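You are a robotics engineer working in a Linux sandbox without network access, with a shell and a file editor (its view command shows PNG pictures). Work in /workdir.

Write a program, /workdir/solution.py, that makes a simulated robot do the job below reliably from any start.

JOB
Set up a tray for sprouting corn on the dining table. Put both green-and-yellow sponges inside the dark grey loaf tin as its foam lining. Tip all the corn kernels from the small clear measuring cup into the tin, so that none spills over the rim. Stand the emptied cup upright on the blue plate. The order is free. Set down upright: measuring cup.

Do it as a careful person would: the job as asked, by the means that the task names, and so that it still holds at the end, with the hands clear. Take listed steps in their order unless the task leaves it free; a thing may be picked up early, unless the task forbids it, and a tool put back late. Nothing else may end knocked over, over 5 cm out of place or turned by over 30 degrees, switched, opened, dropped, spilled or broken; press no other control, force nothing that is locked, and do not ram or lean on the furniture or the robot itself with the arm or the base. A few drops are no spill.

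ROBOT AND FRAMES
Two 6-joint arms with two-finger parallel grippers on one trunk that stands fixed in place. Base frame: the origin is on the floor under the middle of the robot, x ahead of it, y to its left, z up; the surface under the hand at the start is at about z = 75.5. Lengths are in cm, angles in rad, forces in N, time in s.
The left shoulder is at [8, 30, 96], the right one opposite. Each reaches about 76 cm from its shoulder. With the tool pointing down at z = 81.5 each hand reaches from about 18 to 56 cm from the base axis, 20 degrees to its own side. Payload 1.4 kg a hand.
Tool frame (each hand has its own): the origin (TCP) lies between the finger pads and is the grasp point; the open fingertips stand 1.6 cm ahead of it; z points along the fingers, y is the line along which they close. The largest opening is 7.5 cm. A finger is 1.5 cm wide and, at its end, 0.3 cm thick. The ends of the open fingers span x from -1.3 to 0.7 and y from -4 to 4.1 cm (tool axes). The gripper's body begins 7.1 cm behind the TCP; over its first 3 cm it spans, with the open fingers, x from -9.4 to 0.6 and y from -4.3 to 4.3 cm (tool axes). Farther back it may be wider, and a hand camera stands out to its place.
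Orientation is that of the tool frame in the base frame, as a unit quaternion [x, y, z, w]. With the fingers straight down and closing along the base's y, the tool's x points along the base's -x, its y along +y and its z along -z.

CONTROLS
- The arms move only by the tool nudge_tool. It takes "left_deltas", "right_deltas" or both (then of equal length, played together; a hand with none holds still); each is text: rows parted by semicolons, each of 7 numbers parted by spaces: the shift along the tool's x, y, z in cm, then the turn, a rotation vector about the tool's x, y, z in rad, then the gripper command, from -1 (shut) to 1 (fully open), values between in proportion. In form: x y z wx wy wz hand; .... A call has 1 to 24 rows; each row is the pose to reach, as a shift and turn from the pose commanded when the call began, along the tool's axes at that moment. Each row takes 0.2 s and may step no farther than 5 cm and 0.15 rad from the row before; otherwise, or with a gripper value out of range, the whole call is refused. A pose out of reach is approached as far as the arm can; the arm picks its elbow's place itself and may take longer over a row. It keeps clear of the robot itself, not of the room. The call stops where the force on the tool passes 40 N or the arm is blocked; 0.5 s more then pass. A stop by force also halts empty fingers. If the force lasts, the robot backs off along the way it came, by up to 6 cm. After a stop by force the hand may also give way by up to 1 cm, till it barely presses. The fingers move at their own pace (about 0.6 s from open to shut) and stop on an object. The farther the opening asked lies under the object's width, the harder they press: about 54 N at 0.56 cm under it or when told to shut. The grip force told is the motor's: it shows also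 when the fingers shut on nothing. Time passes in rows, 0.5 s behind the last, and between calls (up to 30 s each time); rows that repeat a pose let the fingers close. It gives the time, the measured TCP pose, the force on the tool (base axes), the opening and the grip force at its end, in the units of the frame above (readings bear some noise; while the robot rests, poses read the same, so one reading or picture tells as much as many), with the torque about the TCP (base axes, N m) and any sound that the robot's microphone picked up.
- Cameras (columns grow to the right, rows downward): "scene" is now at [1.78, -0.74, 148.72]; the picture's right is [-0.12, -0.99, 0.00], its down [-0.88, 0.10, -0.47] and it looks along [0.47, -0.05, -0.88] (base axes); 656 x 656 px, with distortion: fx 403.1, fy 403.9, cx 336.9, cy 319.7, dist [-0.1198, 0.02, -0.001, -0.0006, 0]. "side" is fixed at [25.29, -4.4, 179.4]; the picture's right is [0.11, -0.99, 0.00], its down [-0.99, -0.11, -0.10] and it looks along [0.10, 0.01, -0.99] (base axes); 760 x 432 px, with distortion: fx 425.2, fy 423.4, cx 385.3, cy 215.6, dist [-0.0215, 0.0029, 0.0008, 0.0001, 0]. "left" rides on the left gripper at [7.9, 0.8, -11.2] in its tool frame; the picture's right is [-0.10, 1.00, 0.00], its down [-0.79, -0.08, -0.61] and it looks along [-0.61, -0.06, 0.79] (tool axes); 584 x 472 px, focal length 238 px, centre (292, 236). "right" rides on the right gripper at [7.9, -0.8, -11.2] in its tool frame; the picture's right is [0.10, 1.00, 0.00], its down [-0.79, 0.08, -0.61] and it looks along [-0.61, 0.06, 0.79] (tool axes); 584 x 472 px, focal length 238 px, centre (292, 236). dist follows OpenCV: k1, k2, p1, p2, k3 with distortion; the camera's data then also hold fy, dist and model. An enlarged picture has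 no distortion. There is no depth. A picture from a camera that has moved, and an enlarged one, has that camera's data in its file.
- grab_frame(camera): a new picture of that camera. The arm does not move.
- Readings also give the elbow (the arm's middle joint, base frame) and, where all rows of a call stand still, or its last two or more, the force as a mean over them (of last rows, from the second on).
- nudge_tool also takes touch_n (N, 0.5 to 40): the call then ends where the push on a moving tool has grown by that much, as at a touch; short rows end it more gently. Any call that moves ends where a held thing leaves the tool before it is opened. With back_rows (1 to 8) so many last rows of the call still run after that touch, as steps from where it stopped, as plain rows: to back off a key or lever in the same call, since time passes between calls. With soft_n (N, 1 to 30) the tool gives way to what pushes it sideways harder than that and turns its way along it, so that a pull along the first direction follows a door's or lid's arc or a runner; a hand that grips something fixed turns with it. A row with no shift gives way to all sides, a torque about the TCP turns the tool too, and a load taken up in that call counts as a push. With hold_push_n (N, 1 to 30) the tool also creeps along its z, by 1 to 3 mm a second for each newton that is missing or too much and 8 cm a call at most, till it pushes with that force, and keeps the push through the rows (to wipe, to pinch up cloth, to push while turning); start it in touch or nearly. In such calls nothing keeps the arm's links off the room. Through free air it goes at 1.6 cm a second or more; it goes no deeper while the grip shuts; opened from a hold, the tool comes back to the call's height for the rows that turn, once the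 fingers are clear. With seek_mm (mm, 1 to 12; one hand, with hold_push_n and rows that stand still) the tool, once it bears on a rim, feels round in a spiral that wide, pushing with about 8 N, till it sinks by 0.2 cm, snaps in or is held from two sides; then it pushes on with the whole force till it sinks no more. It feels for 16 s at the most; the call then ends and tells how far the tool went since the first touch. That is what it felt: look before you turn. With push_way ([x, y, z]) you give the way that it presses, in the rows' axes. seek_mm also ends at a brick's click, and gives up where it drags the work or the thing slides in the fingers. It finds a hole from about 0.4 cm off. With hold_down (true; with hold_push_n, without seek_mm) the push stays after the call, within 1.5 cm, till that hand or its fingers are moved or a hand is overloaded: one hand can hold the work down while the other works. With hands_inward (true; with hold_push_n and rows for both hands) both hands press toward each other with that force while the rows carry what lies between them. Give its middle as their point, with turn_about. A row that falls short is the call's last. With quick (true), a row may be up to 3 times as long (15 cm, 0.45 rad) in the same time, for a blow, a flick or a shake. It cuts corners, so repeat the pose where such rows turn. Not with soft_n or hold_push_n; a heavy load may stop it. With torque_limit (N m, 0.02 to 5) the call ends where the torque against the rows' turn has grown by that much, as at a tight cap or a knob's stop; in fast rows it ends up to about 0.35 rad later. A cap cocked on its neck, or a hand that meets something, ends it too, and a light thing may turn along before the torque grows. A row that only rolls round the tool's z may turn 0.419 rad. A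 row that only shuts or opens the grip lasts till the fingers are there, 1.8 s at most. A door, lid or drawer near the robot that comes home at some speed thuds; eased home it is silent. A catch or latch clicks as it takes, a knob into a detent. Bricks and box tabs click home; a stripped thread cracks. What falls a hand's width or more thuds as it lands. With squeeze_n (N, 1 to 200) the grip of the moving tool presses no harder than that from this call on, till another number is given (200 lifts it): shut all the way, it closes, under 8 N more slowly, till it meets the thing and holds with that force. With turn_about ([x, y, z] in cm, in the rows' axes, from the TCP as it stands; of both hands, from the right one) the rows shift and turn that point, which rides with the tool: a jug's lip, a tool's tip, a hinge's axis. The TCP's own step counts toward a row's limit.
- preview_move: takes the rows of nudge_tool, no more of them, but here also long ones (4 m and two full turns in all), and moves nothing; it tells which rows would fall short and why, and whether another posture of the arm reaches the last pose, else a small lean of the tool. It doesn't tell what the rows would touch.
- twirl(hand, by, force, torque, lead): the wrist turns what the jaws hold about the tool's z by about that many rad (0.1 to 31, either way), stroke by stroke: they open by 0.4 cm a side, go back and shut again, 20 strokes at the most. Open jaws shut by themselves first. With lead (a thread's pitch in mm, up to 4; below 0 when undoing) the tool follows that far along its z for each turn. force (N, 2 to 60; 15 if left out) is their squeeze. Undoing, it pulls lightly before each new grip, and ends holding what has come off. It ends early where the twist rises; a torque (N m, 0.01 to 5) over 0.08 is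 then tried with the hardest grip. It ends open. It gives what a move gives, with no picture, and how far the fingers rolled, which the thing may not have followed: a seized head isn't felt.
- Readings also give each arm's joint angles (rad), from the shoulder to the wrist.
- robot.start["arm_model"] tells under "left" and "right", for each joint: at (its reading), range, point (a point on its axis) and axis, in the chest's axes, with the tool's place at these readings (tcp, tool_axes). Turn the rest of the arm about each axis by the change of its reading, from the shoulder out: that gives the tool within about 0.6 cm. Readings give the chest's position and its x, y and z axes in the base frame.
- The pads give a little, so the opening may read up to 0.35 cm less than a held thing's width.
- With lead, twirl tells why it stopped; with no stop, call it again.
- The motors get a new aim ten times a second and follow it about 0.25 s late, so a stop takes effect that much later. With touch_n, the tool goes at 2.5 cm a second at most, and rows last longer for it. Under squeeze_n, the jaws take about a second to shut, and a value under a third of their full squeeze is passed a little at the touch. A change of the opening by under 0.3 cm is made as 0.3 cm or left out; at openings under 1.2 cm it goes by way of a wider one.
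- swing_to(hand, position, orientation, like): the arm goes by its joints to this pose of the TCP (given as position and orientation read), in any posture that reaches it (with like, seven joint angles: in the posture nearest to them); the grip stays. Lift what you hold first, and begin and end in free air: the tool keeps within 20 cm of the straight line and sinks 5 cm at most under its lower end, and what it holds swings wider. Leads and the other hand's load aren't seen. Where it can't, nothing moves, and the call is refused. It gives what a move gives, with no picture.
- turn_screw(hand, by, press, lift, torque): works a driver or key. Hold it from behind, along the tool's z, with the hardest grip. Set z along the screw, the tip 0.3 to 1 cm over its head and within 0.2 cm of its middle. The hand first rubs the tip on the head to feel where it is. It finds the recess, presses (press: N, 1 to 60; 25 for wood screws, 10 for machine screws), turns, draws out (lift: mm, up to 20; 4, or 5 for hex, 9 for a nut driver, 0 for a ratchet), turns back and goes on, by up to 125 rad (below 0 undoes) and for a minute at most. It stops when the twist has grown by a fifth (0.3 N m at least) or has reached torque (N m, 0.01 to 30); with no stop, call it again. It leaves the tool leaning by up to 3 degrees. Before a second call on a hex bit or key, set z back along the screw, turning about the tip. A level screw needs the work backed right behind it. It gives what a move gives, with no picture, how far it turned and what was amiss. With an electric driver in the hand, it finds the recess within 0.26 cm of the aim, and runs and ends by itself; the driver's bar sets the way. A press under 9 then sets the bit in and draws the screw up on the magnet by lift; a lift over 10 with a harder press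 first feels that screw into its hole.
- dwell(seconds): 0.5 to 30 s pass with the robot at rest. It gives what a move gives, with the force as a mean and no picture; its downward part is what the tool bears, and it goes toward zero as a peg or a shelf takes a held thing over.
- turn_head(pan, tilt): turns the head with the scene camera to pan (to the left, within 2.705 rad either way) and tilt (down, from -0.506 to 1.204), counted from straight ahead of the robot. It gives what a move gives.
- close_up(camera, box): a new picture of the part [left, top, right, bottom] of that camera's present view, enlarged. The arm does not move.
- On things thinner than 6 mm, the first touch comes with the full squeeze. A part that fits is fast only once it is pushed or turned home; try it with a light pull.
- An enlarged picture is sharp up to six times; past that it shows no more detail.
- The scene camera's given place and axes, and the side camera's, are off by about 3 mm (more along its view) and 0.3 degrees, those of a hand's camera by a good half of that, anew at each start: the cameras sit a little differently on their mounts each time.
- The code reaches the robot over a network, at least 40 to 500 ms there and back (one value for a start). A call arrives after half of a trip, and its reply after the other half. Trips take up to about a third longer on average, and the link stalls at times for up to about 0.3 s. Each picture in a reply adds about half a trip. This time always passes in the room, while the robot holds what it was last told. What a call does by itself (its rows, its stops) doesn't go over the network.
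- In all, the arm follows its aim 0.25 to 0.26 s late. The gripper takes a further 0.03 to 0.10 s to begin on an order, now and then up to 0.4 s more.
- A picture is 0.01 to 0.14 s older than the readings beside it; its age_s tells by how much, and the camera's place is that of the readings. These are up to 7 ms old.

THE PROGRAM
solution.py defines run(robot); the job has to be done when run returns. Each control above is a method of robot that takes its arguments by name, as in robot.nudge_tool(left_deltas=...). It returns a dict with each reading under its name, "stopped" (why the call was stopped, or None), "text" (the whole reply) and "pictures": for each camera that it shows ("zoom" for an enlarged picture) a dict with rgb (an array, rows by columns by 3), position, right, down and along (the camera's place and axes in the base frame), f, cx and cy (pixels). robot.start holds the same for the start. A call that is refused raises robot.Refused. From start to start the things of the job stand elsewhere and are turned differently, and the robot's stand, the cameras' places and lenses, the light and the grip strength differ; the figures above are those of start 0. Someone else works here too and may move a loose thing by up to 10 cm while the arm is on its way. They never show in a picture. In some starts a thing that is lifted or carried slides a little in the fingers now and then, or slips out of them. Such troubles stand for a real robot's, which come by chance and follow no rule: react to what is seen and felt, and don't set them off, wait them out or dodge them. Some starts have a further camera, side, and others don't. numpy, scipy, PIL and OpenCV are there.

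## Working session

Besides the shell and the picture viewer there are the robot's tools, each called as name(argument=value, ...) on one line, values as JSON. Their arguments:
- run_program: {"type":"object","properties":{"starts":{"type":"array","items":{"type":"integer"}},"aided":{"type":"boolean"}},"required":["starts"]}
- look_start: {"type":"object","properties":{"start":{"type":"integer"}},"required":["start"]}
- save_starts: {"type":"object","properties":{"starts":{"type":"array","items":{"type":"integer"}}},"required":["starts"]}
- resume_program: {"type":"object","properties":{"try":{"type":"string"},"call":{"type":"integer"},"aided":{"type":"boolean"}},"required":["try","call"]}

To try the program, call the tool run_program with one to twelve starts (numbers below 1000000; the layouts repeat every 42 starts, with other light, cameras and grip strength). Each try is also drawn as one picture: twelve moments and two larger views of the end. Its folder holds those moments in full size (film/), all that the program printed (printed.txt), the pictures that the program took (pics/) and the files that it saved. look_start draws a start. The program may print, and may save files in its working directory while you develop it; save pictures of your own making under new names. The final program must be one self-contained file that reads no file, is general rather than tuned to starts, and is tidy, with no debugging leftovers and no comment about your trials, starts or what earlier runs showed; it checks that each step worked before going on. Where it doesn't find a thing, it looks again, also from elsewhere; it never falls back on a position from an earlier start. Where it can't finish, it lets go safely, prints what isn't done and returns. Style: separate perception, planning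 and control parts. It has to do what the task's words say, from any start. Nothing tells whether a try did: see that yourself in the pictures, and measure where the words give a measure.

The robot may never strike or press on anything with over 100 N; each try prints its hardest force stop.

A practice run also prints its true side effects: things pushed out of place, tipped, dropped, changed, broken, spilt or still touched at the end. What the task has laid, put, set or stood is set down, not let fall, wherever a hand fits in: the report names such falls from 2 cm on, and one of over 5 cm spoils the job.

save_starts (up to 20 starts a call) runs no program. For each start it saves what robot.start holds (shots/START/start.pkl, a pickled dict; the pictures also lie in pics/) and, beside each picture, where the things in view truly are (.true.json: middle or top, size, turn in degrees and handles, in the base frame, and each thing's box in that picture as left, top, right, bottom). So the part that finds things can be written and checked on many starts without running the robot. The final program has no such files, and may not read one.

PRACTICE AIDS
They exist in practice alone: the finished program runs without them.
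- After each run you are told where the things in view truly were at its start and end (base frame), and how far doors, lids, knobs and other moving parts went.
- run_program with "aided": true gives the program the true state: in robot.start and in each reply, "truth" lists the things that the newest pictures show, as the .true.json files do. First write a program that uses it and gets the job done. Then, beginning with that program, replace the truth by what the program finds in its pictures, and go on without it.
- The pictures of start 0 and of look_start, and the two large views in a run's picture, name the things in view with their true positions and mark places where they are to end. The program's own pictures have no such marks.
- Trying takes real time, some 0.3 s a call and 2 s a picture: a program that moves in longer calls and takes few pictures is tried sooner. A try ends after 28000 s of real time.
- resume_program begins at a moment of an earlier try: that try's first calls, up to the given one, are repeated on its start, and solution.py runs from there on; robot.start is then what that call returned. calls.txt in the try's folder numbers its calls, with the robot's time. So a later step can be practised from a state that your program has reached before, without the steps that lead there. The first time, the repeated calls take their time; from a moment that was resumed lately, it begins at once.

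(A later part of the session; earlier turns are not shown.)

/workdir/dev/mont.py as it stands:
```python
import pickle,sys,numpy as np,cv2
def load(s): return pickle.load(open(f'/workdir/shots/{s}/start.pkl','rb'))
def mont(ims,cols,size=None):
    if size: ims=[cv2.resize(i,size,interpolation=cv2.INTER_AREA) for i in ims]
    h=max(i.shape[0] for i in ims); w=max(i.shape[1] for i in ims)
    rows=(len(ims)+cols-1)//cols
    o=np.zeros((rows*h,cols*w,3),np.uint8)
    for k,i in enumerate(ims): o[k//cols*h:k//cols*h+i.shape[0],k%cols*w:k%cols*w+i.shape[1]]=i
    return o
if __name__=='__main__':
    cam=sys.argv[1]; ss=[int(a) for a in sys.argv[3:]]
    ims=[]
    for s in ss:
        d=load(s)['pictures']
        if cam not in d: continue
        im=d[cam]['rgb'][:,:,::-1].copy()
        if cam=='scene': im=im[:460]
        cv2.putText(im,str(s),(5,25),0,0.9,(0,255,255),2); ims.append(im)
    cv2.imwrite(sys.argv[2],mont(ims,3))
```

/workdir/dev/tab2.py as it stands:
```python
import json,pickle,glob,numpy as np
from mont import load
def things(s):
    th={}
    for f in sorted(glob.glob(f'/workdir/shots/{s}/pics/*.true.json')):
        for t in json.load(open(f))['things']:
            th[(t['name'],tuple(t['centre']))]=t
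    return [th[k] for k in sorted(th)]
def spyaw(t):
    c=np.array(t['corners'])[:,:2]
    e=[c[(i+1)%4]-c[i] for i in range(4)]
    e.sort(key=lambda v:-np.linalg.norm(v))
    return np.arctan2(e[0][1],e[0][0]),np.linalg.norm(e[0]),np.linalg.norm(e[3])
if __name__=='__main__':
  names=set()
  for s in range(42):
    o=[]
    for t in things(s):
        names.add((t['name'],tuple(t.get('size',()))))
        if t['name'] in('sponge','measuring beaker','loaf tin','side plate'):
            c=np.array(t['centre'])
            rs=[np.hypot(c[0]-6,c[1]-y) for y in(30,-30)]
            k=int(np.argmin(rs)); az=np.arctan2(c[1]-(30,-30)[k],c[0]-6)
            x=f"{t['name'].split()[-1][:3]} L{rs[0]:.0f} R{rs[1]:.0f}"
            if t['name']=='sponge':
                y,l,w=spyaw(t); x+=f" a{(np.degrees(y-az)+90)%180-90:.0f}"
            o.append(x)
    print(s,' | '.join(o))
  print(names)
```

```bash
cd /workdir/dev; cat > t3.py <<'E'
from mont import load
from tab2 import things
import numpy as np
for s in range(42):
    d=load(s)
    z=[t['foot_top_z'] for t in things(s) if t['name']=='loaf tin']
    sp=[(t['centre'][2],t['top_z']) for t in things(s) if t['name']=='sponge']
    p=d['pictures']
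    print(s,d['chest position'],d['left_position'],d['right_position'],z,sp,p['scene']['f'],p['scene']['dist'][0],p['left']['f'],p['left']['rgb'].shape[:2], p['side']['position'])
E
python3 t3.py | cut -c1-230 | head -24; python3 - <<'E'
import sys; sys.path.insert(0,'/workdir/dev')
from mont import *
ims=[]
for s,c in [(2,'left'),(5,'right'),(1,'right'),(4,'left')]:
    ims.append(load(s)['pictures'][c]['rgb'][:,:,::-1])
cv2.imwrite('/tmp/a.png',mont(ims,2))
E
```

```text
0 [-0.02, 0.01, 96.0] [39.76, 30.09, 88.54] [39.83, -30.31, 88.45] [[75.5, 82.5]] [(77.1, 78.7), (77.1, 78.7)] 403.1 -0.1198 238.5 (472, 584) [ 25.29  -4.4  179.4 ]
1 [-0.01, -0.0, 96.0] [39.92, 30.14, 88.57] [39.75, -30.1, 88.44] [[75.5, 82.5]] [(77.1, 78.7), (77.1, 78.7)] 403.6 -0.1198 238.5 (472, 584) [ 35.01  10.92 184.43]
2 [-0.01, 0.01, 96.01] [39.89, 29.98, 88.67] [39.91, -29.99, 88.52] [[75.5, 82.5]] [(77.1, 78.7), (77.1, 78.7)] 377.9 -0.1198 238.5 (472, 584) [ 59.27  38.96 186.79]
3 [0.02, 0.01, 95.98] [39.73, 30.06, 88.56] [39.71, -30.07, 88.46] [[75.5, 82.5]] [(77.1, 78.7), (77.1, 78.7)] 407.1 -0.1198 238.5 (472, 584) [ 29.69  17.75 175.62]
4 [0.0, 0.0, 96.0] [39.78, 30.22, 88.61] [30.62, -30.01, 88.47] [[75.5, 82.5]] [(77.1, 78.7), (77.1, 78.7)] 383.9 -0.1198 238.5 (472, 584) [ 59.91  24.55 190.48]
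5 [0.02, 0.01, 96.02] [39.8, 29.98, 88.56] [39.79, -30.33, 88.46] [[75.5, 82.5]] [(77.1, 78.7), (77.1, 78.7)] 385.8 -0.1198 238.5 (472, 584) [ 15.29 -10.67 219.93]
6 [-0.01, -0.01, 96.01] [39.73, 29.85, 88.54] [39.83, -29.96, 88.44] [[75.5, 82.5]] [(77.1, 78.7), (77.1, 78.7)] 416.5 -0.1198 238.5 (472, 584) [ 52.21  17.78 184.45]
7 [-0.01, 0.01, 96.0] [39.92, 30.15, 88.49] [30.51, -29.92, 88.44] [[75.5, 82.5]] [(77.1, 78.7), (77.1, 78.7)] 312.3 -0.1198 238.5 (472, 584) [ 39.14  46.05 188.64]
8 [-0.0, 0.01, 95.99] [39.72, 30.07, 88.52] [39.78, -29.96, 88.41] [[75.5, 82.5]] [(77.1, 78.7), (77.1, 78.7)] 388.7 -0.1198 238.5 (472, 584) [ 55.62  23.85 176.68]
9 [-0.02, 0.01, 96.0] [39.74, 29.8, 88.58] [39.77, -29.8, 88.47] [[75.5, 82.5]] [(77.1, 78.7), (77.1, 78.7)] 322.9 -0.1198 238.5 (472, 584) [ 53.83  10.51 192.95]
10 [-0.0, 0.0, 96.0] [39.66, 30.27, 88.5] [39.81, -30.15, 88.44] [[75.5, 82.5]] [(77.1, 78.7), (77.1, 78.7)] 402.7 -0.1198 238.5 (472, 584) [ 27.43   5.19 179.83]
11 [0.0, -0.01, 96.0] [39.95, 30.09, 88.53] [30.37, -29.99, 88.43] [[75.5, 82.5]] [(77.1, 78.7), (77.1, 78.7)] 343.7 -0.1198 238.5 (472, 584) [ 64.87  22.94 187.86]
12 [0.0, -0.0, 96.0] [39.81, 29.98, 88.57] [39.92, -29.94, 88.44] [[75.5, 82.5]] [(77.1, 78.7), (77.1, 78.7)] 413.4 -0.1198 238.5 (472, 584) [ 44.47  35.32 177.14]
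13 [0.0, -0.0, 96.0] [39.79, 29.96, 88.55] [30.6, -30.03, 88.43] [[75.5, 82.5]] [(77.1, 78.7), (77.1, 78.7)] 394.1 -0.1198 238.5 (472, 584) [ 44.58  29.26 192.55]
14 [-0.0, 0.02, 95.99] [39.69, 30.07, 88.6] [30.65, -30.05, 88.45] [[75.5, 82.5]] [(77.1, 78.7), (77.1, 78.7)] 381.6 -0.1198 238.5 (472, 584) [ 60.65 -11.22 222.98]
15 [-0.01, 0.0, 95.99] [39.78, 29.97, 88.48] [39.86, -30.03, 88.39] [[75.5, 82.5]] [(77.1, 78.7), (77.1, 78.7)] 353.0 -0.1198 238.5 (472, 584) [ 22.96  29.8  176.23]
16 [-0.0, 0.0, 96.01] [39.67, 30.08, 88.52] [30.61, -30.05, 88.46] [[75.5, 82.5]] [(77.1, 78.7), (77.1, 78.7)] 332.1 -0.1198 238.5 (472, 584) [ 41.04  35.04 226.67]
17 [-0.01, -0.01, 96.0] [39.33, 30.31, 89.05] [39.42, -30.27, 88.44] [[75.5, 82.5]] [(77.1, 78.7), (77.1, 78.7)] 378.6 -0.1198 238.5 (472, 584) [ 54.83  23.71 179.04]
18 [0.01, -0.0, 95.99] [39.77, 29.99, 88.51] [39.75, -30.28, 88.42] [[75.5, 82.5]] [(77.1, 78.7), (77.1, 78.7)] 410.0 -0.1198 238.5 (472, 584) [ 82.79   3.29 178.3 ]
19 [0.0, 0.01, 96.0] [39.78, 30.26, 88.55] [39.77, -30.21, 88.42] [[75.5, 82.5]] [(77.1, 78.7), (77.1, 78.7)] 362.8 -0.1198 238.5 (472, 584) [ 38.83  48.41 187.76]
20 [-0.01, -0.01, 96.01] [39.82, 30.19, 88.56] [30.6, -29.88, 88.43] [[75.5, 82.5]] [(77.1, 78.7), (77.1, 78.7)] 369.7 -0.1198 238.5 (472, 584) [ 50.02  34.46 191.58]
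21 [0.0, 0.02, 95.99] [39.7, 29.86, 88.49] [39.73, -30.11, 88.26] [[75.5, 82.5]] [(77.1, 78.7), (77.1, 78.7)] 349.7 -0.1198 238.5 (472, 584) [ 27.56  -2.67 178.21]
22 [0.0, -0.01, 95.99] [39.83, 30.14, 88.51] [39.71, -30.28, 88.44] [[75.5, 82.5]] [(77.1, 78.7), (77.1, 78.7)] 315.5 -0.1198 238.5 (472, 584) [ 62.28  32.54 188.59]
23 [-0.0, 0.01, 95.99] [39.71, 29.72, 88.52] [39.71, -29.97, 88.41] [[75.5, 82.5]] [(77.1, 78.7), (77.1, 78.7)] 385.0 -0.1198 238.5 (472, 584) [ 25.13   0.36 180.11]
```

View /tmp/a.png

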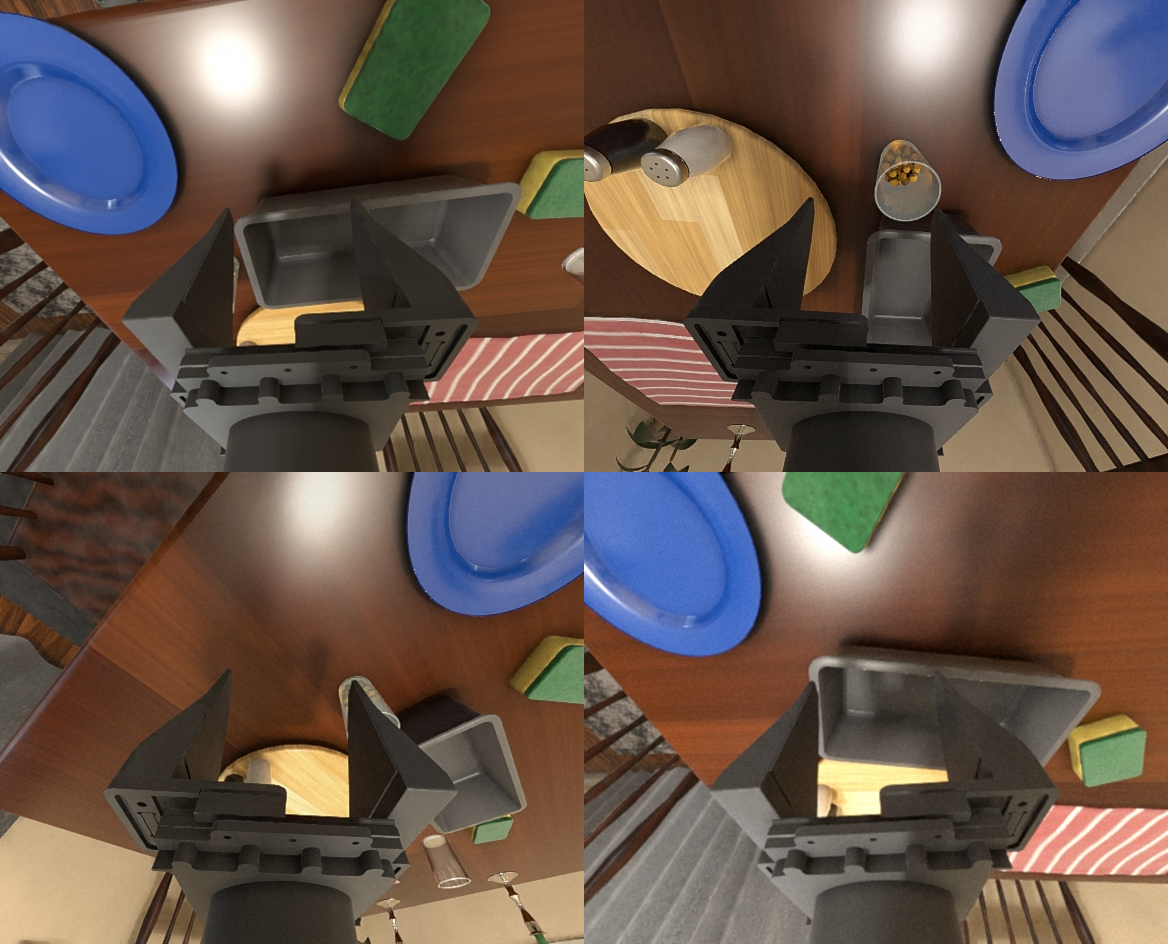

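```bash
cd /workdir/dev; cat > kin.py <<'E'
import numpy as np
from scipy.spatial.transform import Rotation as Rot
def unit(v):
    v=np.asarray(v,float); return v/np.linalg.norm(v,axis=-1,keepdims=True)
def poe(model,q):
    R=np.eye(3); t=np.zeros(3); pts=[]
    for p,a,at,qq in zip(model['point'],model['axis'],model['at'],q):
        p=np.array(p); a=np.array(a); pts.append(R@p+t)
        if not a.any(): continue
        Rj=Rot.from_rotvec(unit(a)*(qq-at)).as_matrix()
        t=t+R@(p-Rj@p); R=R@Rj
    return R@np.array(model['tcp'])+t, R@np.array(model['tool_axes']).T, np.array(pts)
if __name__=='__main__':
    from mont import load
    np.set_printoptions(precision=3,suppress=True)
    for s in (0,1,4,17):
      for side in('left','right'):
        m=load(s)['arm_model'][side]
        p,R,pts=poe(m,[0,0,0,0,0,np.pi/2,0])
        print(s,side,p,R.ravel(),pts[3:].ravel())
E
python3 kin.py
```

```text
0 left [ 6.391 30.    74.917] [ 1. -0. -0.  0.  1. -0.  0.  0.  1.] [ 8.    29.999 26.395  1.998 29.995 50.894 -1.959 30.005 58.291  1.997
 29.997 61.824]
0 right [  6.386 -29.997  74.928] [ 1. -0. -0. -0.  1.  0.  0. -0.  1.] [  7.999 -29.996  26.395   1.986 -29.998  50.896  -1.963 -29.996  58.303
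   1.992 -30.003  61.826]
1 left [ 6.403 29.999 74.935] [ 1. -0.  0.  0.  1. -0. -0.  0.  1.] [ 7.997 29.993 26.404  1.997 29.997 50.906 -1.951 29.994 58.305  2.004
 29.996 61.837]
1 right [  6.416 -30.001  74.939] [ 1. -0.  0.  0.  1.  0. -0. -0.  1.] [  7.999 -30.002  26.404   2.005 -29.993  50.908  -1.94  -30.004  58.306
   2.008 -29.995  61.838]
4 left [ 6.378 29.997 74.92 ] [ 1. -0. -0.  0.  1.  0.  0. -0.  1.] [ 7.997 30.002 26.395  1.989 30.    50.889 -1.967 30.003 58.288  1.989
 29.998 61.82 ]
4 right [  6.399 -29.997  74.929] [ 1.  0.  0. -0.  1.  0.  0. -0.  1.] [  7.996 -29.998  26.399   1.995 -29.994  50.904  -1.95  -29.994  58.298
   1.993 -30.     61.834]
17 left [ 6.403 30.004 74.926] [ 1.  0.  0. -0.  1.  0. -0.  0.  1.] [ 7.998 30.002 26.399  2.    30.003 50.897 -1.956 30.004 58.302  1.995
 29.999 61.829]
17 right [  6.397 -30.003  74.923] [ 1. -0. -0.  0.  1. -0.  0. -0.  1.] [  7.999 -29.997  26.395   1.992 -29.999  50.898  -1.956 -30.001  58.292
   1.992 -29.999  61.829]
```

```bash
cd /workdir/dev; cat > p_geom.py <<'E'
import numpy as np
from scipy.spatial.transform import Rotation

UP = np.array([0.0, 0.0, 1.0])


def unit(v):
    v = np.asarray(v, float)
    return v / np.maximum(np.linalg.norm(v, axis=-1, keepdims=True), 1e-9)


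def turn(axis, angle):
    """Rotation matrix (or a stack of them) about an axis."""
    return Rotation.from_rotvec(unit(axis) * np.asarray(angle, float)[..., None]).as_matrix()


def heading(angle):
    return np.array([np.cos(angle), np.sin(angle), 0.0])


def wrap(angle, period=2 * np.pi):
    return (angle + period / 2) % period - period / 2


class Chain:
    """Closed-form kinematics of one arm: base yaw, three pitch joints, wrist yaw, roll."""
    OFFSET, UPPER, FORE, WRIST = 2.0, 26.4, (-6.0, 24.5), 7.4
    TCP = np.array([4.4, 0.0, 16.63])

    def __init__(self, side, model, chest):
        self.sign = -1.0 if side == "left" else 1.0
        self.root = np.array([model["point"][0][0], model["point"][0][1], 0.0]) + chest
        self.limits = np.array(model["range"], float)

    def joints(self, position, axes):
        """Joint angles (elbow up) for stacks of poses, and their margin to the limits in rad."""
        position, axes = np.asarray(position, float), np.asarray(axes, float)
        w = position - axes @ self.TCP - self.root
        yaw = np.arctan2(w[..., 1], w[..., 0])
        local = np.swapaxes(turn(UP, yaw), -1, -2) @ axes
        pitch = np.arctan2(local[..., 0, 2], local[..., 2, 2]) % (2 * np.pi)
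        swing = -np.arcsin(np.clip(local[..., 1, 2], -1, 1))
        roll = np.arctan2(local[..., 1, 0], local[..., 1, 1])
        r = np.hypot(w[..., 0], w[..., 1]) - self.OFFSET - self.WRIST * np.sin(pitch)
        z = w[..., 2] - self.WRIST * np.cos(pitch)
        fore, crook = np.hypot(*self.FORE), np.arctan2(*self.FORE)
        span = np.hypot(r, z)
        bend = np.arccos(np.clip((span ** 2 - self.UPPER ** 2 - fore ** 2) / (2 * self.UPPER * fore), -1, 1))
        shoulder = np.arctan2(r, z) - np.arctan2(fore * np.sin(bend), self.UPPER + fore * np.cos(bend))
        elbow = bend - crook
        q = np.stack([self.sign * yaw, shoulder, 0 * yaw, elbow, wrap(pitch - shoulder - elbow),
                      np.pi / 2 + self.sign * swing, self.sign * roll], -1)
        room = np.delete(np.minimum(q - self.limits[:, 0], self.limits[:, 1] - q), 2, -1).min(-1)
        return q, np.minimum(room, (self.UPPER + fore - span) / 5.0)

    def pose(self, q):
        """TCP position, tool axes, and the places of shoulder, elbow and the two wrist joints."""
        base = turn(UP, self.sign * q[0])
        y = [0.0, 1.0, 0.0]
        shoulder = self.root + base @ [self.OFFSET, 0, 0]
        elbow = shoulder + base @ turn(y, q[1]) @ [0, 0, self.UPPER]
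        wrist = elbow + base @ turn(y, q[1] + q[3]) @ [self.FORE[0], 0, self.FORE[1]]
        frame = base @ turn(y, q[1] + q[3] + q[4])
        cross = wrist + frame @ [0, 0, self.WRIST]
        axes = frame @ turn([1.0, 0, 0], self.sign * (q[5] - np.pi / 2)) @ turn(UP, self.sign * q[6])
        return cross + axes @ self.TCP, axes, np.array([shoulder, elbow, wrist, cross])
E
cat > t4.py <<'E'
from p_geom import *
from kin import poe
from mont import load
np.set_printoptions(precision=3,suppress=True,linewidth=200)
d=load(0); rng=np.random.default_rng(0)
for side in('left','right'):
    m=d['arm_model'][side]; c=Chain(side,m,np.array([0,0,96.]))
    for i in range(3):
        q=np.array(m['at'])+rng.uniform(-.4,.4,7); q[2]=0
        p,R,_=poe(m,q); p2,R2,_=c.pose(q)
        print(p+[0,0,96]-p2,np.abs(R-R2).max(),c.joints(p2,R2)[0]-q)
E
python3 t4.py
```

```text
[0.003 0.001 0.004] 2.352507696889994e-05 [ 0.  0. -0. -0.  0.  0.  0.]
[ 0.005 -0.003  0.003] 1.9910357632713094e-05 [-0. -0. -0.  0.  0.  0. -0.]
[ 0.003 -0.001  0.007] 3.604442368954075e-05 [-0.  0. -0.  0. -0.  0. -0.]
[ 0.007 -0.001  0.003] 0.0001877557427967247 [-0. -0. -0.  0. -0. -0. -0.]
[0.005 0.002 0.004] 0.00013238553343464243 [-0. -0.  0.  0. -0.  0. -0.]
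[0.007 0.001 0.001] 0.00016265035537236448 [-0.  0. -0. -0. -0.  0. -0.]
```

```bash
cd /workdir/dev; cat > ex1.py <<'E'

import pickle, time, cv2
np.set_printoptions(precision=3,suppress=True,linewidth=200)
def project(cam,P):
    d=np.asarray(P,float)-cam['position']
    z=d@cam['along']; x=d@cam['right']/z; y=d@cam['down']/z
    if 'dist' in cam:
        k1,k2,p1,p2,k3=cam['dist']; r=x*x+y*y; s=1+r*(k1+r*(k2+r*k3))
        x,y=x*s+2*p1*x*y+p2*(r+2*x*x),y*s+p1*(r+2*y*y)+2*p2*x*y
    return np.stack([cam['cx']+cam['f']*x,cam['cy']+cam.get('fy',cam['f'])*y],-1)
def run(robot):
    st=robot.start
    ch={s:Chain(s,st['arm_model'][s],np.array([0,0,96.])) for s in('left','right')}
    log=[]
    def show(tag,r):
        print('==',tag,{k:v for k,v in r.items() if k not in('text','pictures','truth')},list(r.get('pictures',{})))
        log.append((tag,r))
    def swing(s,p,R):
        q,m=ch[s].joints(p,R)
        print('swing',s,p,q,m)
        try:
            r=robot.swing_to(hand=s,position=[float(x) for x in p],orientation=[float(x) for x in Rotation.from_matrix(R).as_quat()],like=[float(x) for x in q])
        except robot.Refused as e:
            print('refused',e); return
        print(r['text']); log.append(('swing',r)); return r
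    def zoom(cam,P,half,name='scene'):
        u=project(cam,P); b=[int(u[0]-half),int(u[1]-half),int(u[0]+half),int(u[1]+half)]
        try:
            r=robot.close_up(camera=name,box=b)
        except robot.Refused as e:
            print('refused',e); return
        print(r['text']); log.append(('zoom',r)); return r
    DOWN=np.diag([-1.,1,-1])
    r=robot.nudge_tool(left_deltas='0 0 -4 0 0 0 1; 0 0 -8 0 0 0 1; 0 0 -12 0 0 0 1',right_deltas='0 0 -4 0 0 0 1; 0 0 -8 0 0 0 1; 0 0 -12 0 0 0 1')
    show('up',r); print(r['text'])
    for s,sg in(('left',1),('right',-1)):
        p,R,_=ch[s].pose([-1.1,-0.2,0,1.5,1.0,np.pi/2,0]); swing(s,p,R)
    r=robot.grab_frame(camera='scene'); show('grab',r); cam=r['pictures']['scene']
    for t in r['truth'] if isinstance(r['truth'],list) else r['truth']['things']:
        if t['name'] in('measuring beaker',): zoom(cam,t['centre'],40)
        if t['name'] in('loaf tin',): zoom(cam,t['centre'],110)
    # hull: right hand with its y, then its x toward the head camera
    P=np.array([40,-5,100.])
    v=unit(P-cam['position'])
    for tag,R in (('cam',None),('side',None)):
        z=unit(np.cross(v,[1,0,0]))
        if z[1]<0: z=-z
        if tag=='cam': x=-v; y=np.cross(z,x)
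        else:
            y=-v; x=np.cross(y,z)
        R=np.stack([x,y,z],1)
        if ch['right'].joints(P,R)[1]<0: R=R@np.diag([-1,-1,1.])
        swing('right',P,R)
        zoom(cam,P-z*9,130)
    pickle.dump(log,open('log.pkl','wb'))
E
cat p_geom.py ex1.py > ../solution.py
```

```text
(no output)
```

run_program(starts=[0], aided=true)

```text
start 0: the program ran to its end; ended at 12 s after 10 calls; force stops 0; side effects: none; picture: runs/004_start0/film.png
truly, at the start (base frame, cm): sponge middle [41.9, 4.7, 77.1]; loaf tin middle [57.3, -4.9, 79.0], turned -135.0 degrees; sponge middle [73.5, 9.7, 77.1]; measuring beaker middle [49.4, -22.0, 79.3], turned 39.0 degrees; side plate middle [29.1, -14.3, 76.6], turned 34.0 degrees; salt shaker middle [59.3, -32.0, 81.5], turned -135.0 degrees; pepper shaker middle [62.9, -35.6, 81.5], turned -135.0 degrees; serving turntable middle [68.6, -26.2, 77.7], turned to -0.0 degrees (shut 0.0, open 360.0)
truly, at the end (base frame, cm): sponge middle [41.9, 4.7, 77.1]; loaf tin middle [57.3, -4.9, 79.0], turned -135.0 degrees; sponge middle [73.5, 9.7, 77.1]; measuring beaker middle [49.4, -22.0, 79.3], turned 39.0 degrees; side plate middle [29.1, -14.3, 76.6], turned 34.0 degrees; salt shaker middle [59.3, -32.0, 81.5], turned -135.0 degrees; serving turntable middle [68.6, -26.2, 77.7], turned to -0.0 degrees (shut 0.0, open 360.0); pepper shaker middle [62.9, -35.6, 81.5], turned -135.0 degrees
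truly, parts that move: serving turntable turns from 0 (shut) to 360 (open) degrees: -0 at the start, -0 to -0 on the way, -0 at the end
joint angles: [-1.1, -0.19, 0.0, 1.494, 1.007, 1.573, -0.002]
left_elbow: [4.61, 27.29, 121.9]
right_position: [21.36, -60.11, 114.91]
right_orientation: [0.474, 0.781, -0.216, 0.345]
right_ft_force: [2.2, -0.9, 2.1]
right_ft_torque: [-0.02, 0.07, -0.04]
right_gripper_width: 7.5
right_gripper_force: 0.1
right_joint angles: [-1.094, -0.194, 0.0, 1.494, 1.005, 1.58, -0.007]
right_elbow: [4.58, -27.29, 121.9]
chest position: [-0.02, 0.01, 96.0]
chest axes: [[1.0, -0.0001, 0.0], [0.0001, 1.0, 0.0], [0.0, 0.0, 1.0]]
head pan, tilt: [-0.115, 1.084]
== grab {'stopped': None, 'taken': ''} ['scene']
2.88 times; it has an f, cx and cy of its own
8.02 times; it has an f, cx and cy of its own
swing right [ 40.  -5. 100.] [ 0.272  0.121  0.     2.328 -0.563  0.286 -0.966] 0.2506218777438185
time: 8.8
left_position: [21.32, 60.18, 114.76]
left_orientation: [-0.478, 0.78, 0.212, 0.344]
left_ft_force: [1.8, 1.3, 3.0]
left_ft_torque: [-0.04, 0.01, -0.03]
left_gripper_width: 7.5
left_gripper_force: 0.1
left_joint angles: [-1.1, -0.19, 0.0, 1.494, 1.007, 1.573, -0.002]
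left_elbow: [4.61, 27.29, 121.9]
right_position: [40.45, -5.04, 100.84]
right_orientation: [0.663, -0.317, -0.285, -0.616]
right_ft_force: [0.4, 0.2, 2.2]
right_ft_torque: [-0.01, -0.07, -0.1]
right_gripper_width: 7.5
right_gripper_force: 0.1
right_joint angles: [0.271, 0.112, 0.0, 2.32, -0.583, 0.293, -0.958]
right_elbow: [10.81, -28.72, 122.2]
chest position: [-0.02, 0.02, 96.0]
chest axes: [[1.0, 0.0001, 0.0], [-0.0001, 1.0, 0.0], [0.0, 0.0, 1.0]]
head pan, tilt: [-0.115, 1.084]
2.39 times; it has an f, cx and cy of its own
swing right [ 40.  -5. 100.] [ 0.227  0.334  0.     2.071 -0.464  0.243  0.547] 0.208354494931134
time: 11.1
left_position: [21.33, 60.17, 114.75]
left_orientation: [-0.478, 0.78, 0.212, 0.344]
left_ft_force: [2.5, 3.2, 3.1]
left_ft_torque: [-0.01, 0.05, 0.01]
left_gripper_width: 7.5
left_gripper_force: 0.1
left_joint angles: [-1.1, -0.19, 0.0, 1.494, 1.007, 1.573, -0.002]
left_elbow: [4.61, 27.29, 121.9]
right_position: [39.8, -4.91, 100.09]
right_orientation: [-0.243, 0.696, 0.638, 0.223]
right_ft_force: [-5.2, -0.4, 0.1]
right_ft_torque: [-0.03, -0.09, -0.09]
right_gripper_width: 7.5
right_gripper_force: 0.1
right_joint angles: [0.23, 0.325, 0.0, 2.08, -0.473, 0.248, 0.548]
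right_elbow: [16.2, -27.61, 121.02]
chest position: [-0.02, 0.01, 96.0]
chest axes: [[1.0, 0.0, 0.0], [0.0, 1.0, 0.0], [0.0, 0.0, 1.0]]
head pan, tilt: [-0.115, 1.084]
2.39 times; it has an f, cx and cy of its own
```

```bash
cd /workdir; ls -R runs/004_start0; cat runs/004_start0/calls.txt; head -c 2500 runs/004_start0/printed.txt
```

```text
runs/004_start0:
calls.txt
film
film.png
log.pkl
pics
printed.txt
solution.py

runs/004_start0/film:
00_0s.png
01_0s.png
02_5s.png
03_5s.png
04_5s.png
05_5s.png
06_11s.png
07_11s.png
08_11s.png
09_11s.png
10_12s.png
11_12s.png

runs/004_start0/pics:
000_left.json
000_left.png
000_right.json
000_right.png
000_scene.json
000_scene.png
000_side.json
000_side.png
004_scene.json
004_scene.png
005_zoom.json
005_zoom.png
006_zoom.json
006_zoom.png
008_zoom.json
008_zoom.png
011_zoom.json
011_zoom.png
1 1.4 s nudge_tool
2 3.2 s swing_to
3 5.0 s swing_to
4 5.4 s grab_frame
5 6.0 s close_up
6 6.6 s close_up
7 8.8 s swing_to
8 9.2 s close_up
9 11.1 s swing_to
10 11.5 s close_up
== up {'stopped': None, 'time': 1.4, 'left_position': [39.84, 30.25, 100.04], 'left_orientation': [-0.002, 1.0, -0.003, -0.002], 'left_ft_force': [-8.2, -0.9, -4.2], 'left_ft_torque': [0.01, -0.05, 0.06], 'left_gripper_width': 7.5, 'left_gripper_force': 0.0, 'left_joint angles': [-0.01, 0.449, 0.0, 1.192, 1.504, 1.564, -0.007], 'left_elbow': [19.5, 30.09, 119.79], 'right_position': [39.6, -30.39, 100.04], 'right_orientation': [0.002, 1.0, -0.003, -0.004], 'right_ft_force': [-3.9, 0.1, -2.8], 'right_ft_torque': [0.0, -0.07, 0.0], 'right_gripper_width': 7.5, 'right_gripper_force': 0.0, 'right_joint angles': [-0.007, 0.442, 0.0, 1.203, 1.503, 1.578, -0.005], 'right_elbow': [19.3, -30.1, 119.9], "left joints allow a turn about the tool's z of": [2.094, -2.094], "right joints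 allow a turn about the tool's z of": [2.094, -2.094], 'chest position': [-0.02, 0.01, 96.0], 'chest axes': [[1.0, 0.0, 0.0], [0.0, 1.0, 0.0], [0.0, 0.0, 1.0]], 'head pan, tilt': [-0.115, 1.084]} []
time: 1.4
left_position: [39.84, 30.25, 100.04]
left_orientation: [-0.002, 1.0, -0.003, -0.002]
left_ft_force: [-8.2, -0.9, -4.2]
left_ft_torque: [0.01, -0.05, 0.06]
left_gripper_width: 7.5
left_gripper_force: 0.0
left_joint angles: [-0.01, 0.449, 0.0, 1.192, 1.504, 1.564, -0.007]
left_elbow: [19.5, 30.09, 119.79]
right_position: [39.6, -30.39, 100.04]
right_orientation: [0.002, 1.0, -0.003, -0.004]
right_ft_force: [-3.9, 0.1, -2.8]
right_ft_torque: [0.0, -0.07, 0.0]
right_gripper_width: 7.5
right_gripper_force: 0.0
right_joint angles: [-0.007, 0.442, 0.0, 1.203, 1.503, 1.578, -0.005]
right_elbow: [19.3, -30.1, 119.9]
left joints allow a turn about the tool's z of: [2.094, -2.094]
right joints allow a turn about the tool's z of: [2.094, -2.094]
chest position: [-0.02, 0.01, 96.0]
chest axes: [[1.0, 0.0, 0.0], [0.0, 1.0, 0.0], [0.0, 0.0, 1.0]]
head pan, tilt: [-0.115, 1.084]
swing left [ 21.307  60.074 114.917] [-1.1   -0.2    0.     1.5    1.     1.571 -0.   ] 0.53589
time: 3.2
left_position: [21.33, 60.18, 114.75]
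left_orientation: [-0.477, 0.781, 0.212, 0.343]
left_ft_force: [3.4, 2.6, 4.7]
left_ft_torque: [0.04, 0.03, 0.1]
left_gripper_width: 7.5
left_gripper_force: 0.0
left_joint angles: [-1.1, -0.188, 0.0, 1.492, 1.007, 1.573, -0.002]
left_elbow: [4.7, 27.39, 121.9]
right_position: [39.6, -30.32, 100.07]
right_orientation: [0.001, 1.0, -0.003, -0.003]
right_ft_force: [0.1, 0.5, -1.7]
right_ft_torque: [0.0, -0.04, 0.0]
right_gripper_width: 7.5
right_gripper_force: 0.1
right_joint angles: [-0
```

```bash
cd /workdir/dev; python3 - <<'E'
from mont import *
d='/workdir/runs/004_start0/pics/'
ims=[cv2.imread(d+n+'.png') for n in ('004_scene','005_zoom','006_zoom','008_zoom','011_zoom')]
print([i.shape for i in ims])
cv2.imwrite('/tmp/a.png',mont(ims,3))
E
cat /workdir/runs/004_start0/pics/008_zoom.json
```

```text
[(656, 656, 3), (656, 656, 3), (656, 656, 3), (656, 656, 3), (656, 656, 3)]
{"position": [1.78, -0.74, 148.72], "right": [-0.1151, -0.9934, 0.0], "down": [-0.8776, 0.1017, -0.4685], "along": [0.4654, -0.0539, -0.8834], "f": 962.4, "cx": 180.2, "cy": 539.0, "age_s": 0.046}
```

View /tmp/a.png

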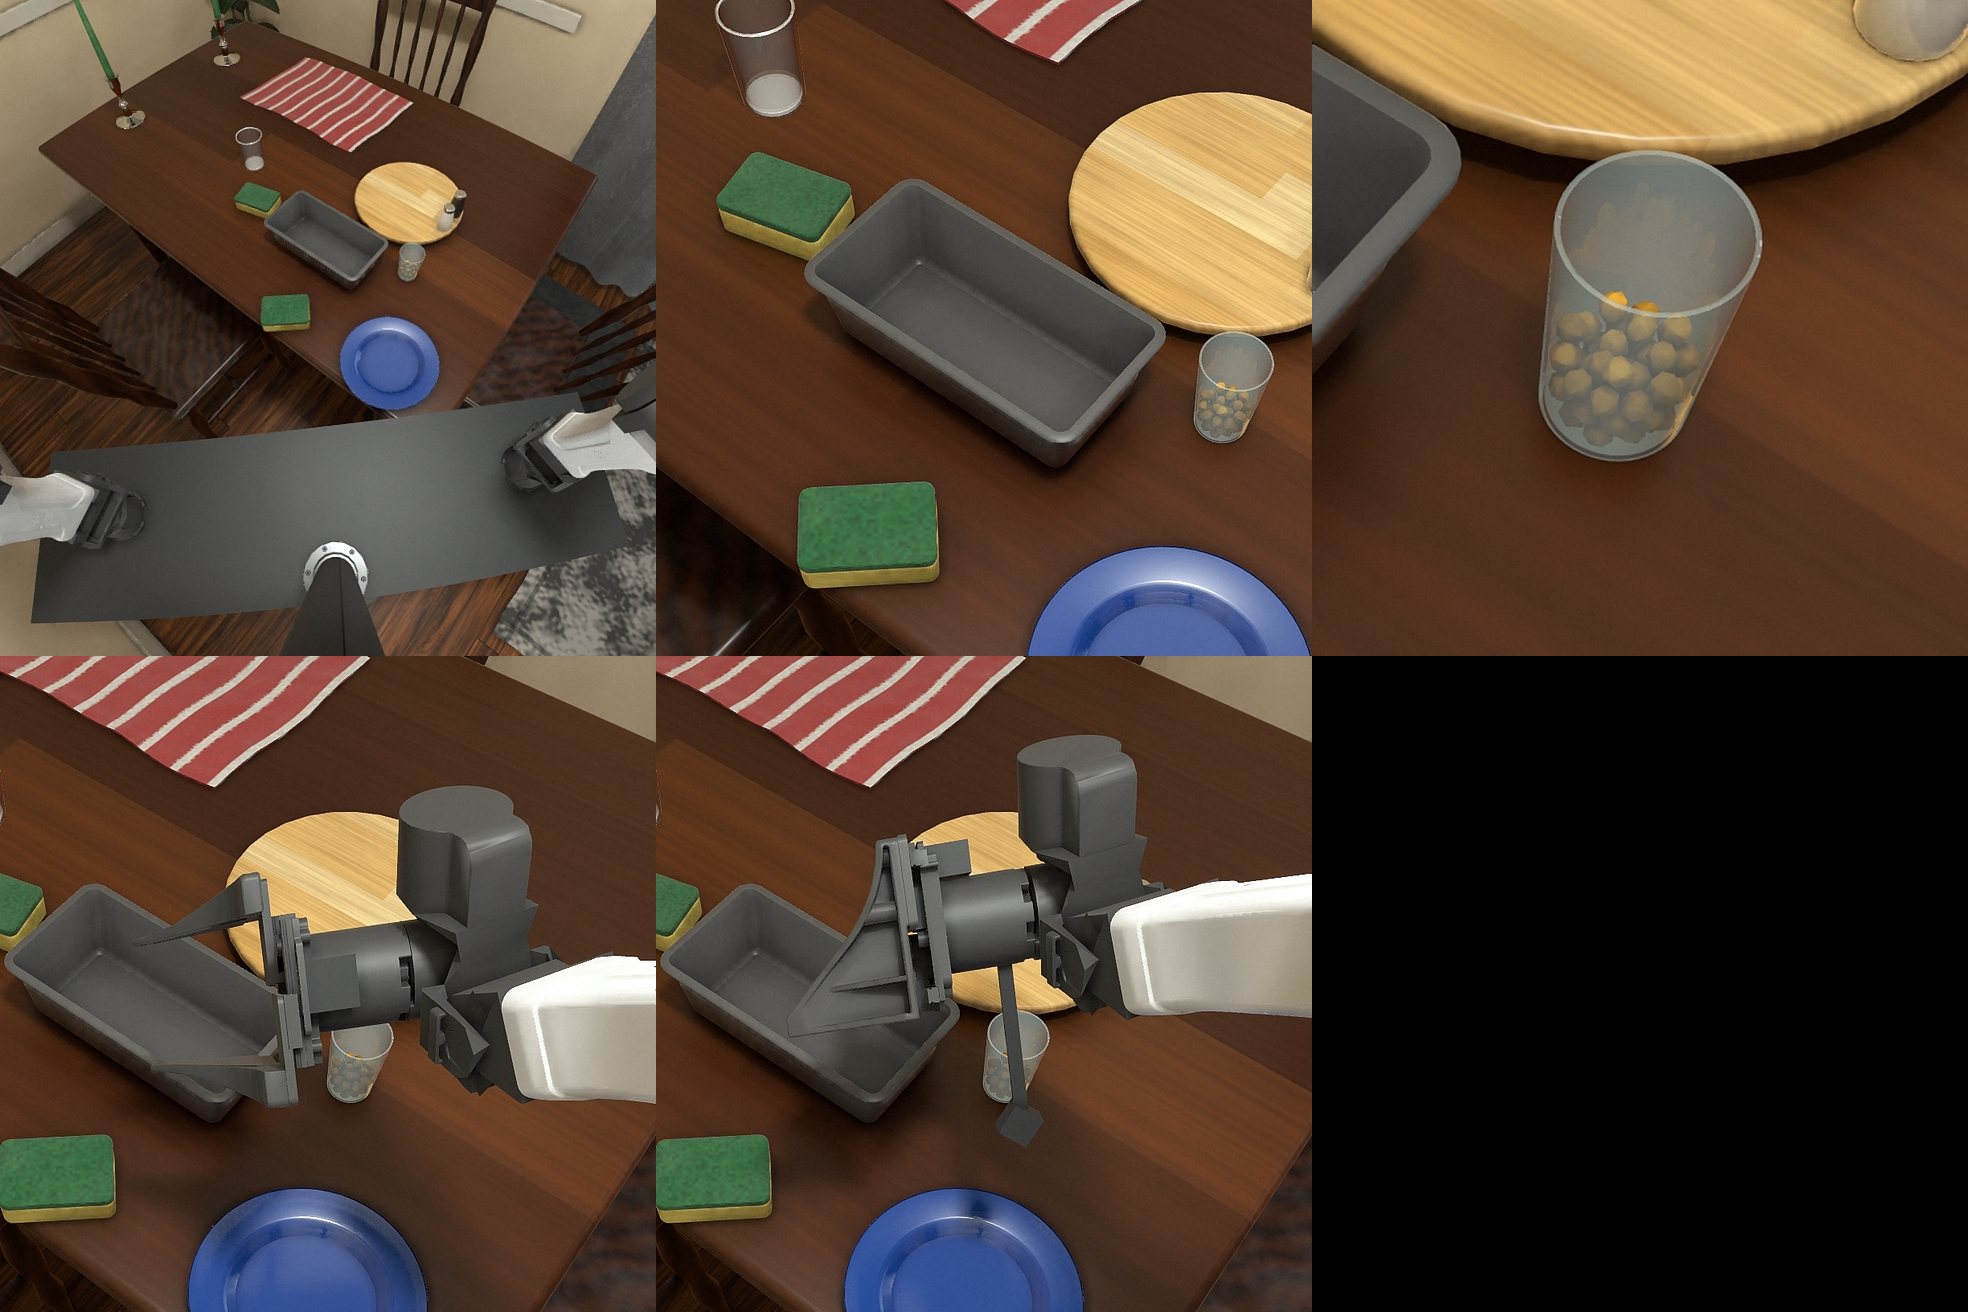

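```bash
cd /workdir/dev; cat > t5.py <<'E'
import pickle,cv2
from p_geom import *
from mont import mont
exec(open('ex1.py').read().split('def run')[0])
log=pickle.load(open('/workdir/runs/004_start0/log.pkl','rb'))
for k in (4,5): print({a:b for a,b in log[k][1]['pictures']['zoom'].items() if a!='rgb'})
cam=log[3][1]['pictures']['scene']; print(project(cam,[49.4,-22,79.3]),project({k:v for k,v in cam.items() if k!='dist'},[49.4,-22,79.3]))
outs=[]
for (i,j),mode,dep in (((6,7),'cam',-4.4),((8,9),'side',0)):
    r=log[i][1]; z=log[j][1]['pictures']['zoom']
    p=np.array(r['right_position']); R=Rotation.from_quat(r['right_orientation']).as_matrix()
    S=30
    a,b=np.meshgrid(np.arange(-24*S,4*S)/S,np.arange(-16*S,12*S)/S)
    L=np.stack([0*a+dep,b,a],-1) if mode=='cam' else np.stack([b,0*a+dep,a],-1)
    u=project(z,L@R.T+p).astype(np.float32)
    im=cv2.remap(z['rgb'][:,:,::-1],u[...,0],u[...,1],cv2.INTER_LINEAR)
    im=(255*(im/255)**0.7).astype(np.uint8)
    for g in range(-24,4,2):
        cv2.line(im,((g+24)*S,0),((g+24)*S,im.shape[0]),(0,255,255) if g else (0,0,255),1); cv2.putText(im,str(g),((g+24)*S+2,12),0,.4,(255,255,255))
    for g in range(-16,12,2):
        cv2.line(im,(0,(g+16)*S),(im.shape[1],(g+16)*S),(0,255,255) if g else (0,0,255),1); cv2.putText(im,str(g),(2,(g+16)*S+12),0,.4,(255,255,255))
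    outs.append(im)
cv2.imwrite('/tmp/a.png',mont(outs,2))
E
python3 t5.py
```

```text
{'position': array([  1.78,  -0.74, 148.72]), 'right': array([-0.115, -0.993,  0.   ]), 'down': array([-0.878,  0.102, -0.469]), 'along': array([ 0.465, -0.054, -0.883]), 'f': 1161.3, 'cx': 360.7, 'cy': 554.4, 'age_s': 0.024}
{'position': array([  1.78,  -0.74, 148.72]), 'right': array([-0.115, -0.993,  0.   ]), 'down': array([-0.878,  0.102, -0.469]), 'along': array([ 0.465, -0.054, -0.883]), 'f': 3231.4, 'cx': -265.5, 'cy': 771.3, 'age_s': 0.024}
[410.878 265.468] [411.35  265.153]
```

View /tmp/a.png

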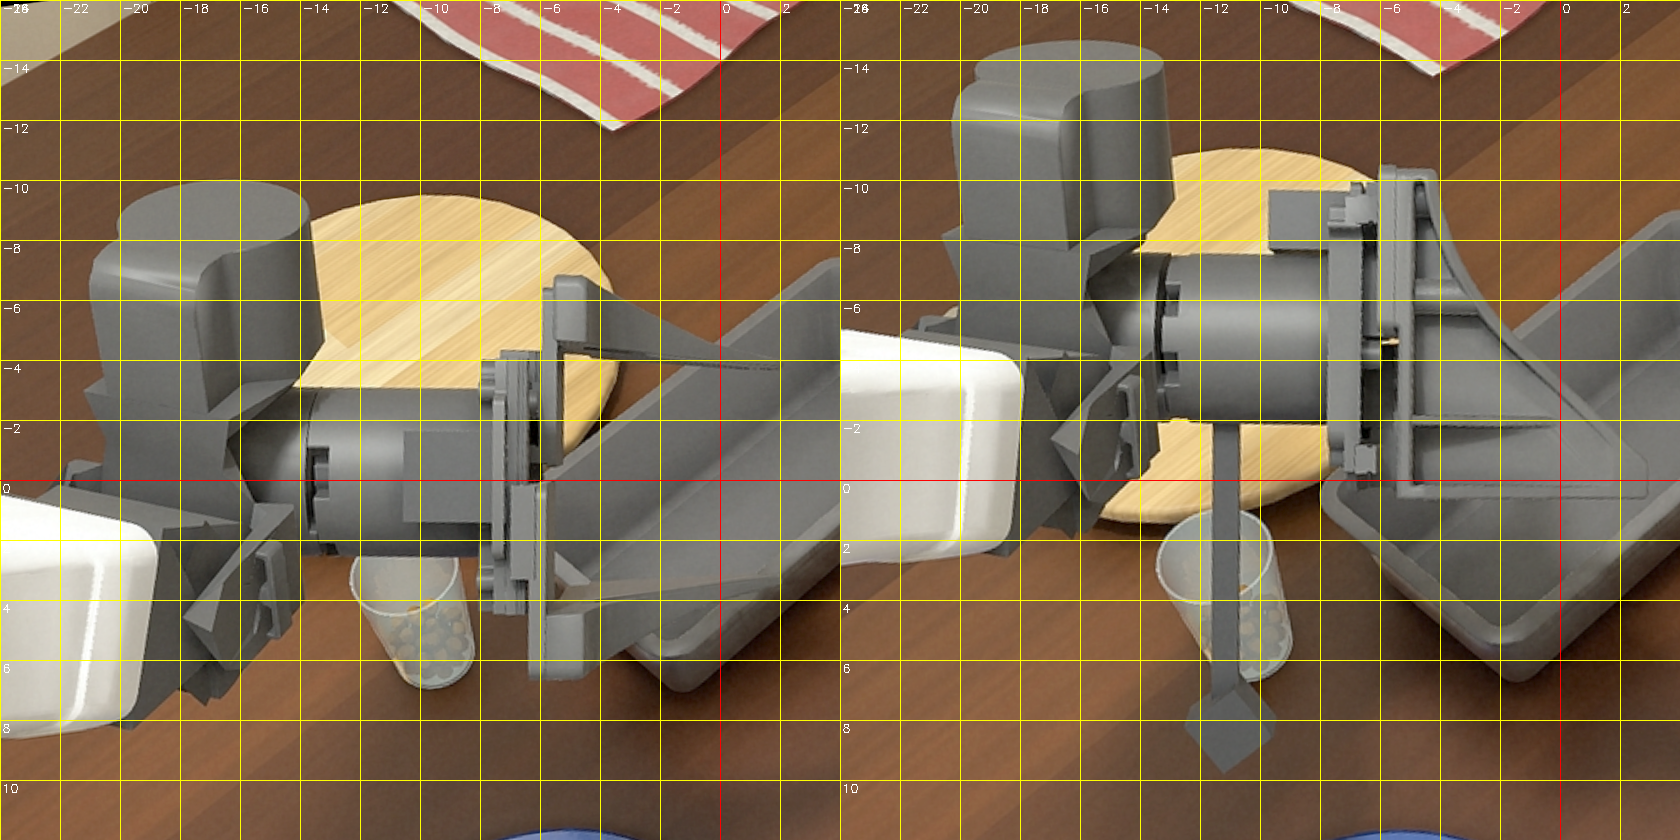

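```bash
cd /workdir/dev; cat > t6.py <<'E'
import pickle,cv2
from p_geom import *
from mont import *
from tab2 import *
exec(open('ex1.py').read().split('def run')[0])
def outlines(th):
    o=[]; a=np.linspace(0,2*np.pi,60)
    circ=lambda c,r,z:np.stack([c[0]+r*np.cos(a),c[1]+r*np.sin(a),0*a+z],1)
    def rect(c,y,l,w,z):
        return np.array([np.array([c[0],c[1],z])+heading(y)*l/2*i+heading(y+np.pi/2)*w/2*j for i,j in((1,1),(1,-1),(-1,-1),(-1,1),(1,1))])
    for t in th:
        c=t['centre']
        if t['name']=='side plate': o.append(circ(c,9.5,77.7))
        if t['name']=='measuring beaker': o+= [circ(c,2.45,83),circ(c,2.0,75.5)]
        if t['name']=='loaf tin': o.append(rect(c,np.radians(t['yaw']),25,13,82.5))
        if t['name']=='sponge': o.append(rect(c,spyaw(t)[0],9,6,78.5))
    return o
def draw(im,cam,ol,col=(0,255,255)):
    for P in ol:
        P=np.concatenate([np.linspace(P[i],P[i+1],8) for i in range(len(P)-1)])
        if ((P-cam['position'])@cam['along']).min()<2: continue
        cv2.polylines(im,[np.round(project(cam,P)*16).astype(np.int32)],False,col,1,cv2.LINE_AA,4)
    return im
if __name__=='__main__':
  ims=[]
  for s,c in [(2,'left'),(5,'right'),(1,'right'),(4,'left'),(9,'left'),(24,'right'),(11,'left'),(13,'left'),(25,'right')]:
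    cam=load(s)['pictures'][c]; ims.append(draw(cam['rgb'][:,:,::-1].copy(),cam,outlines(things(s))))
  cv2.imwrite('/tmp/a.png',mont(ims,3))
E
python3 t6.py
```

```text
(no output)
```

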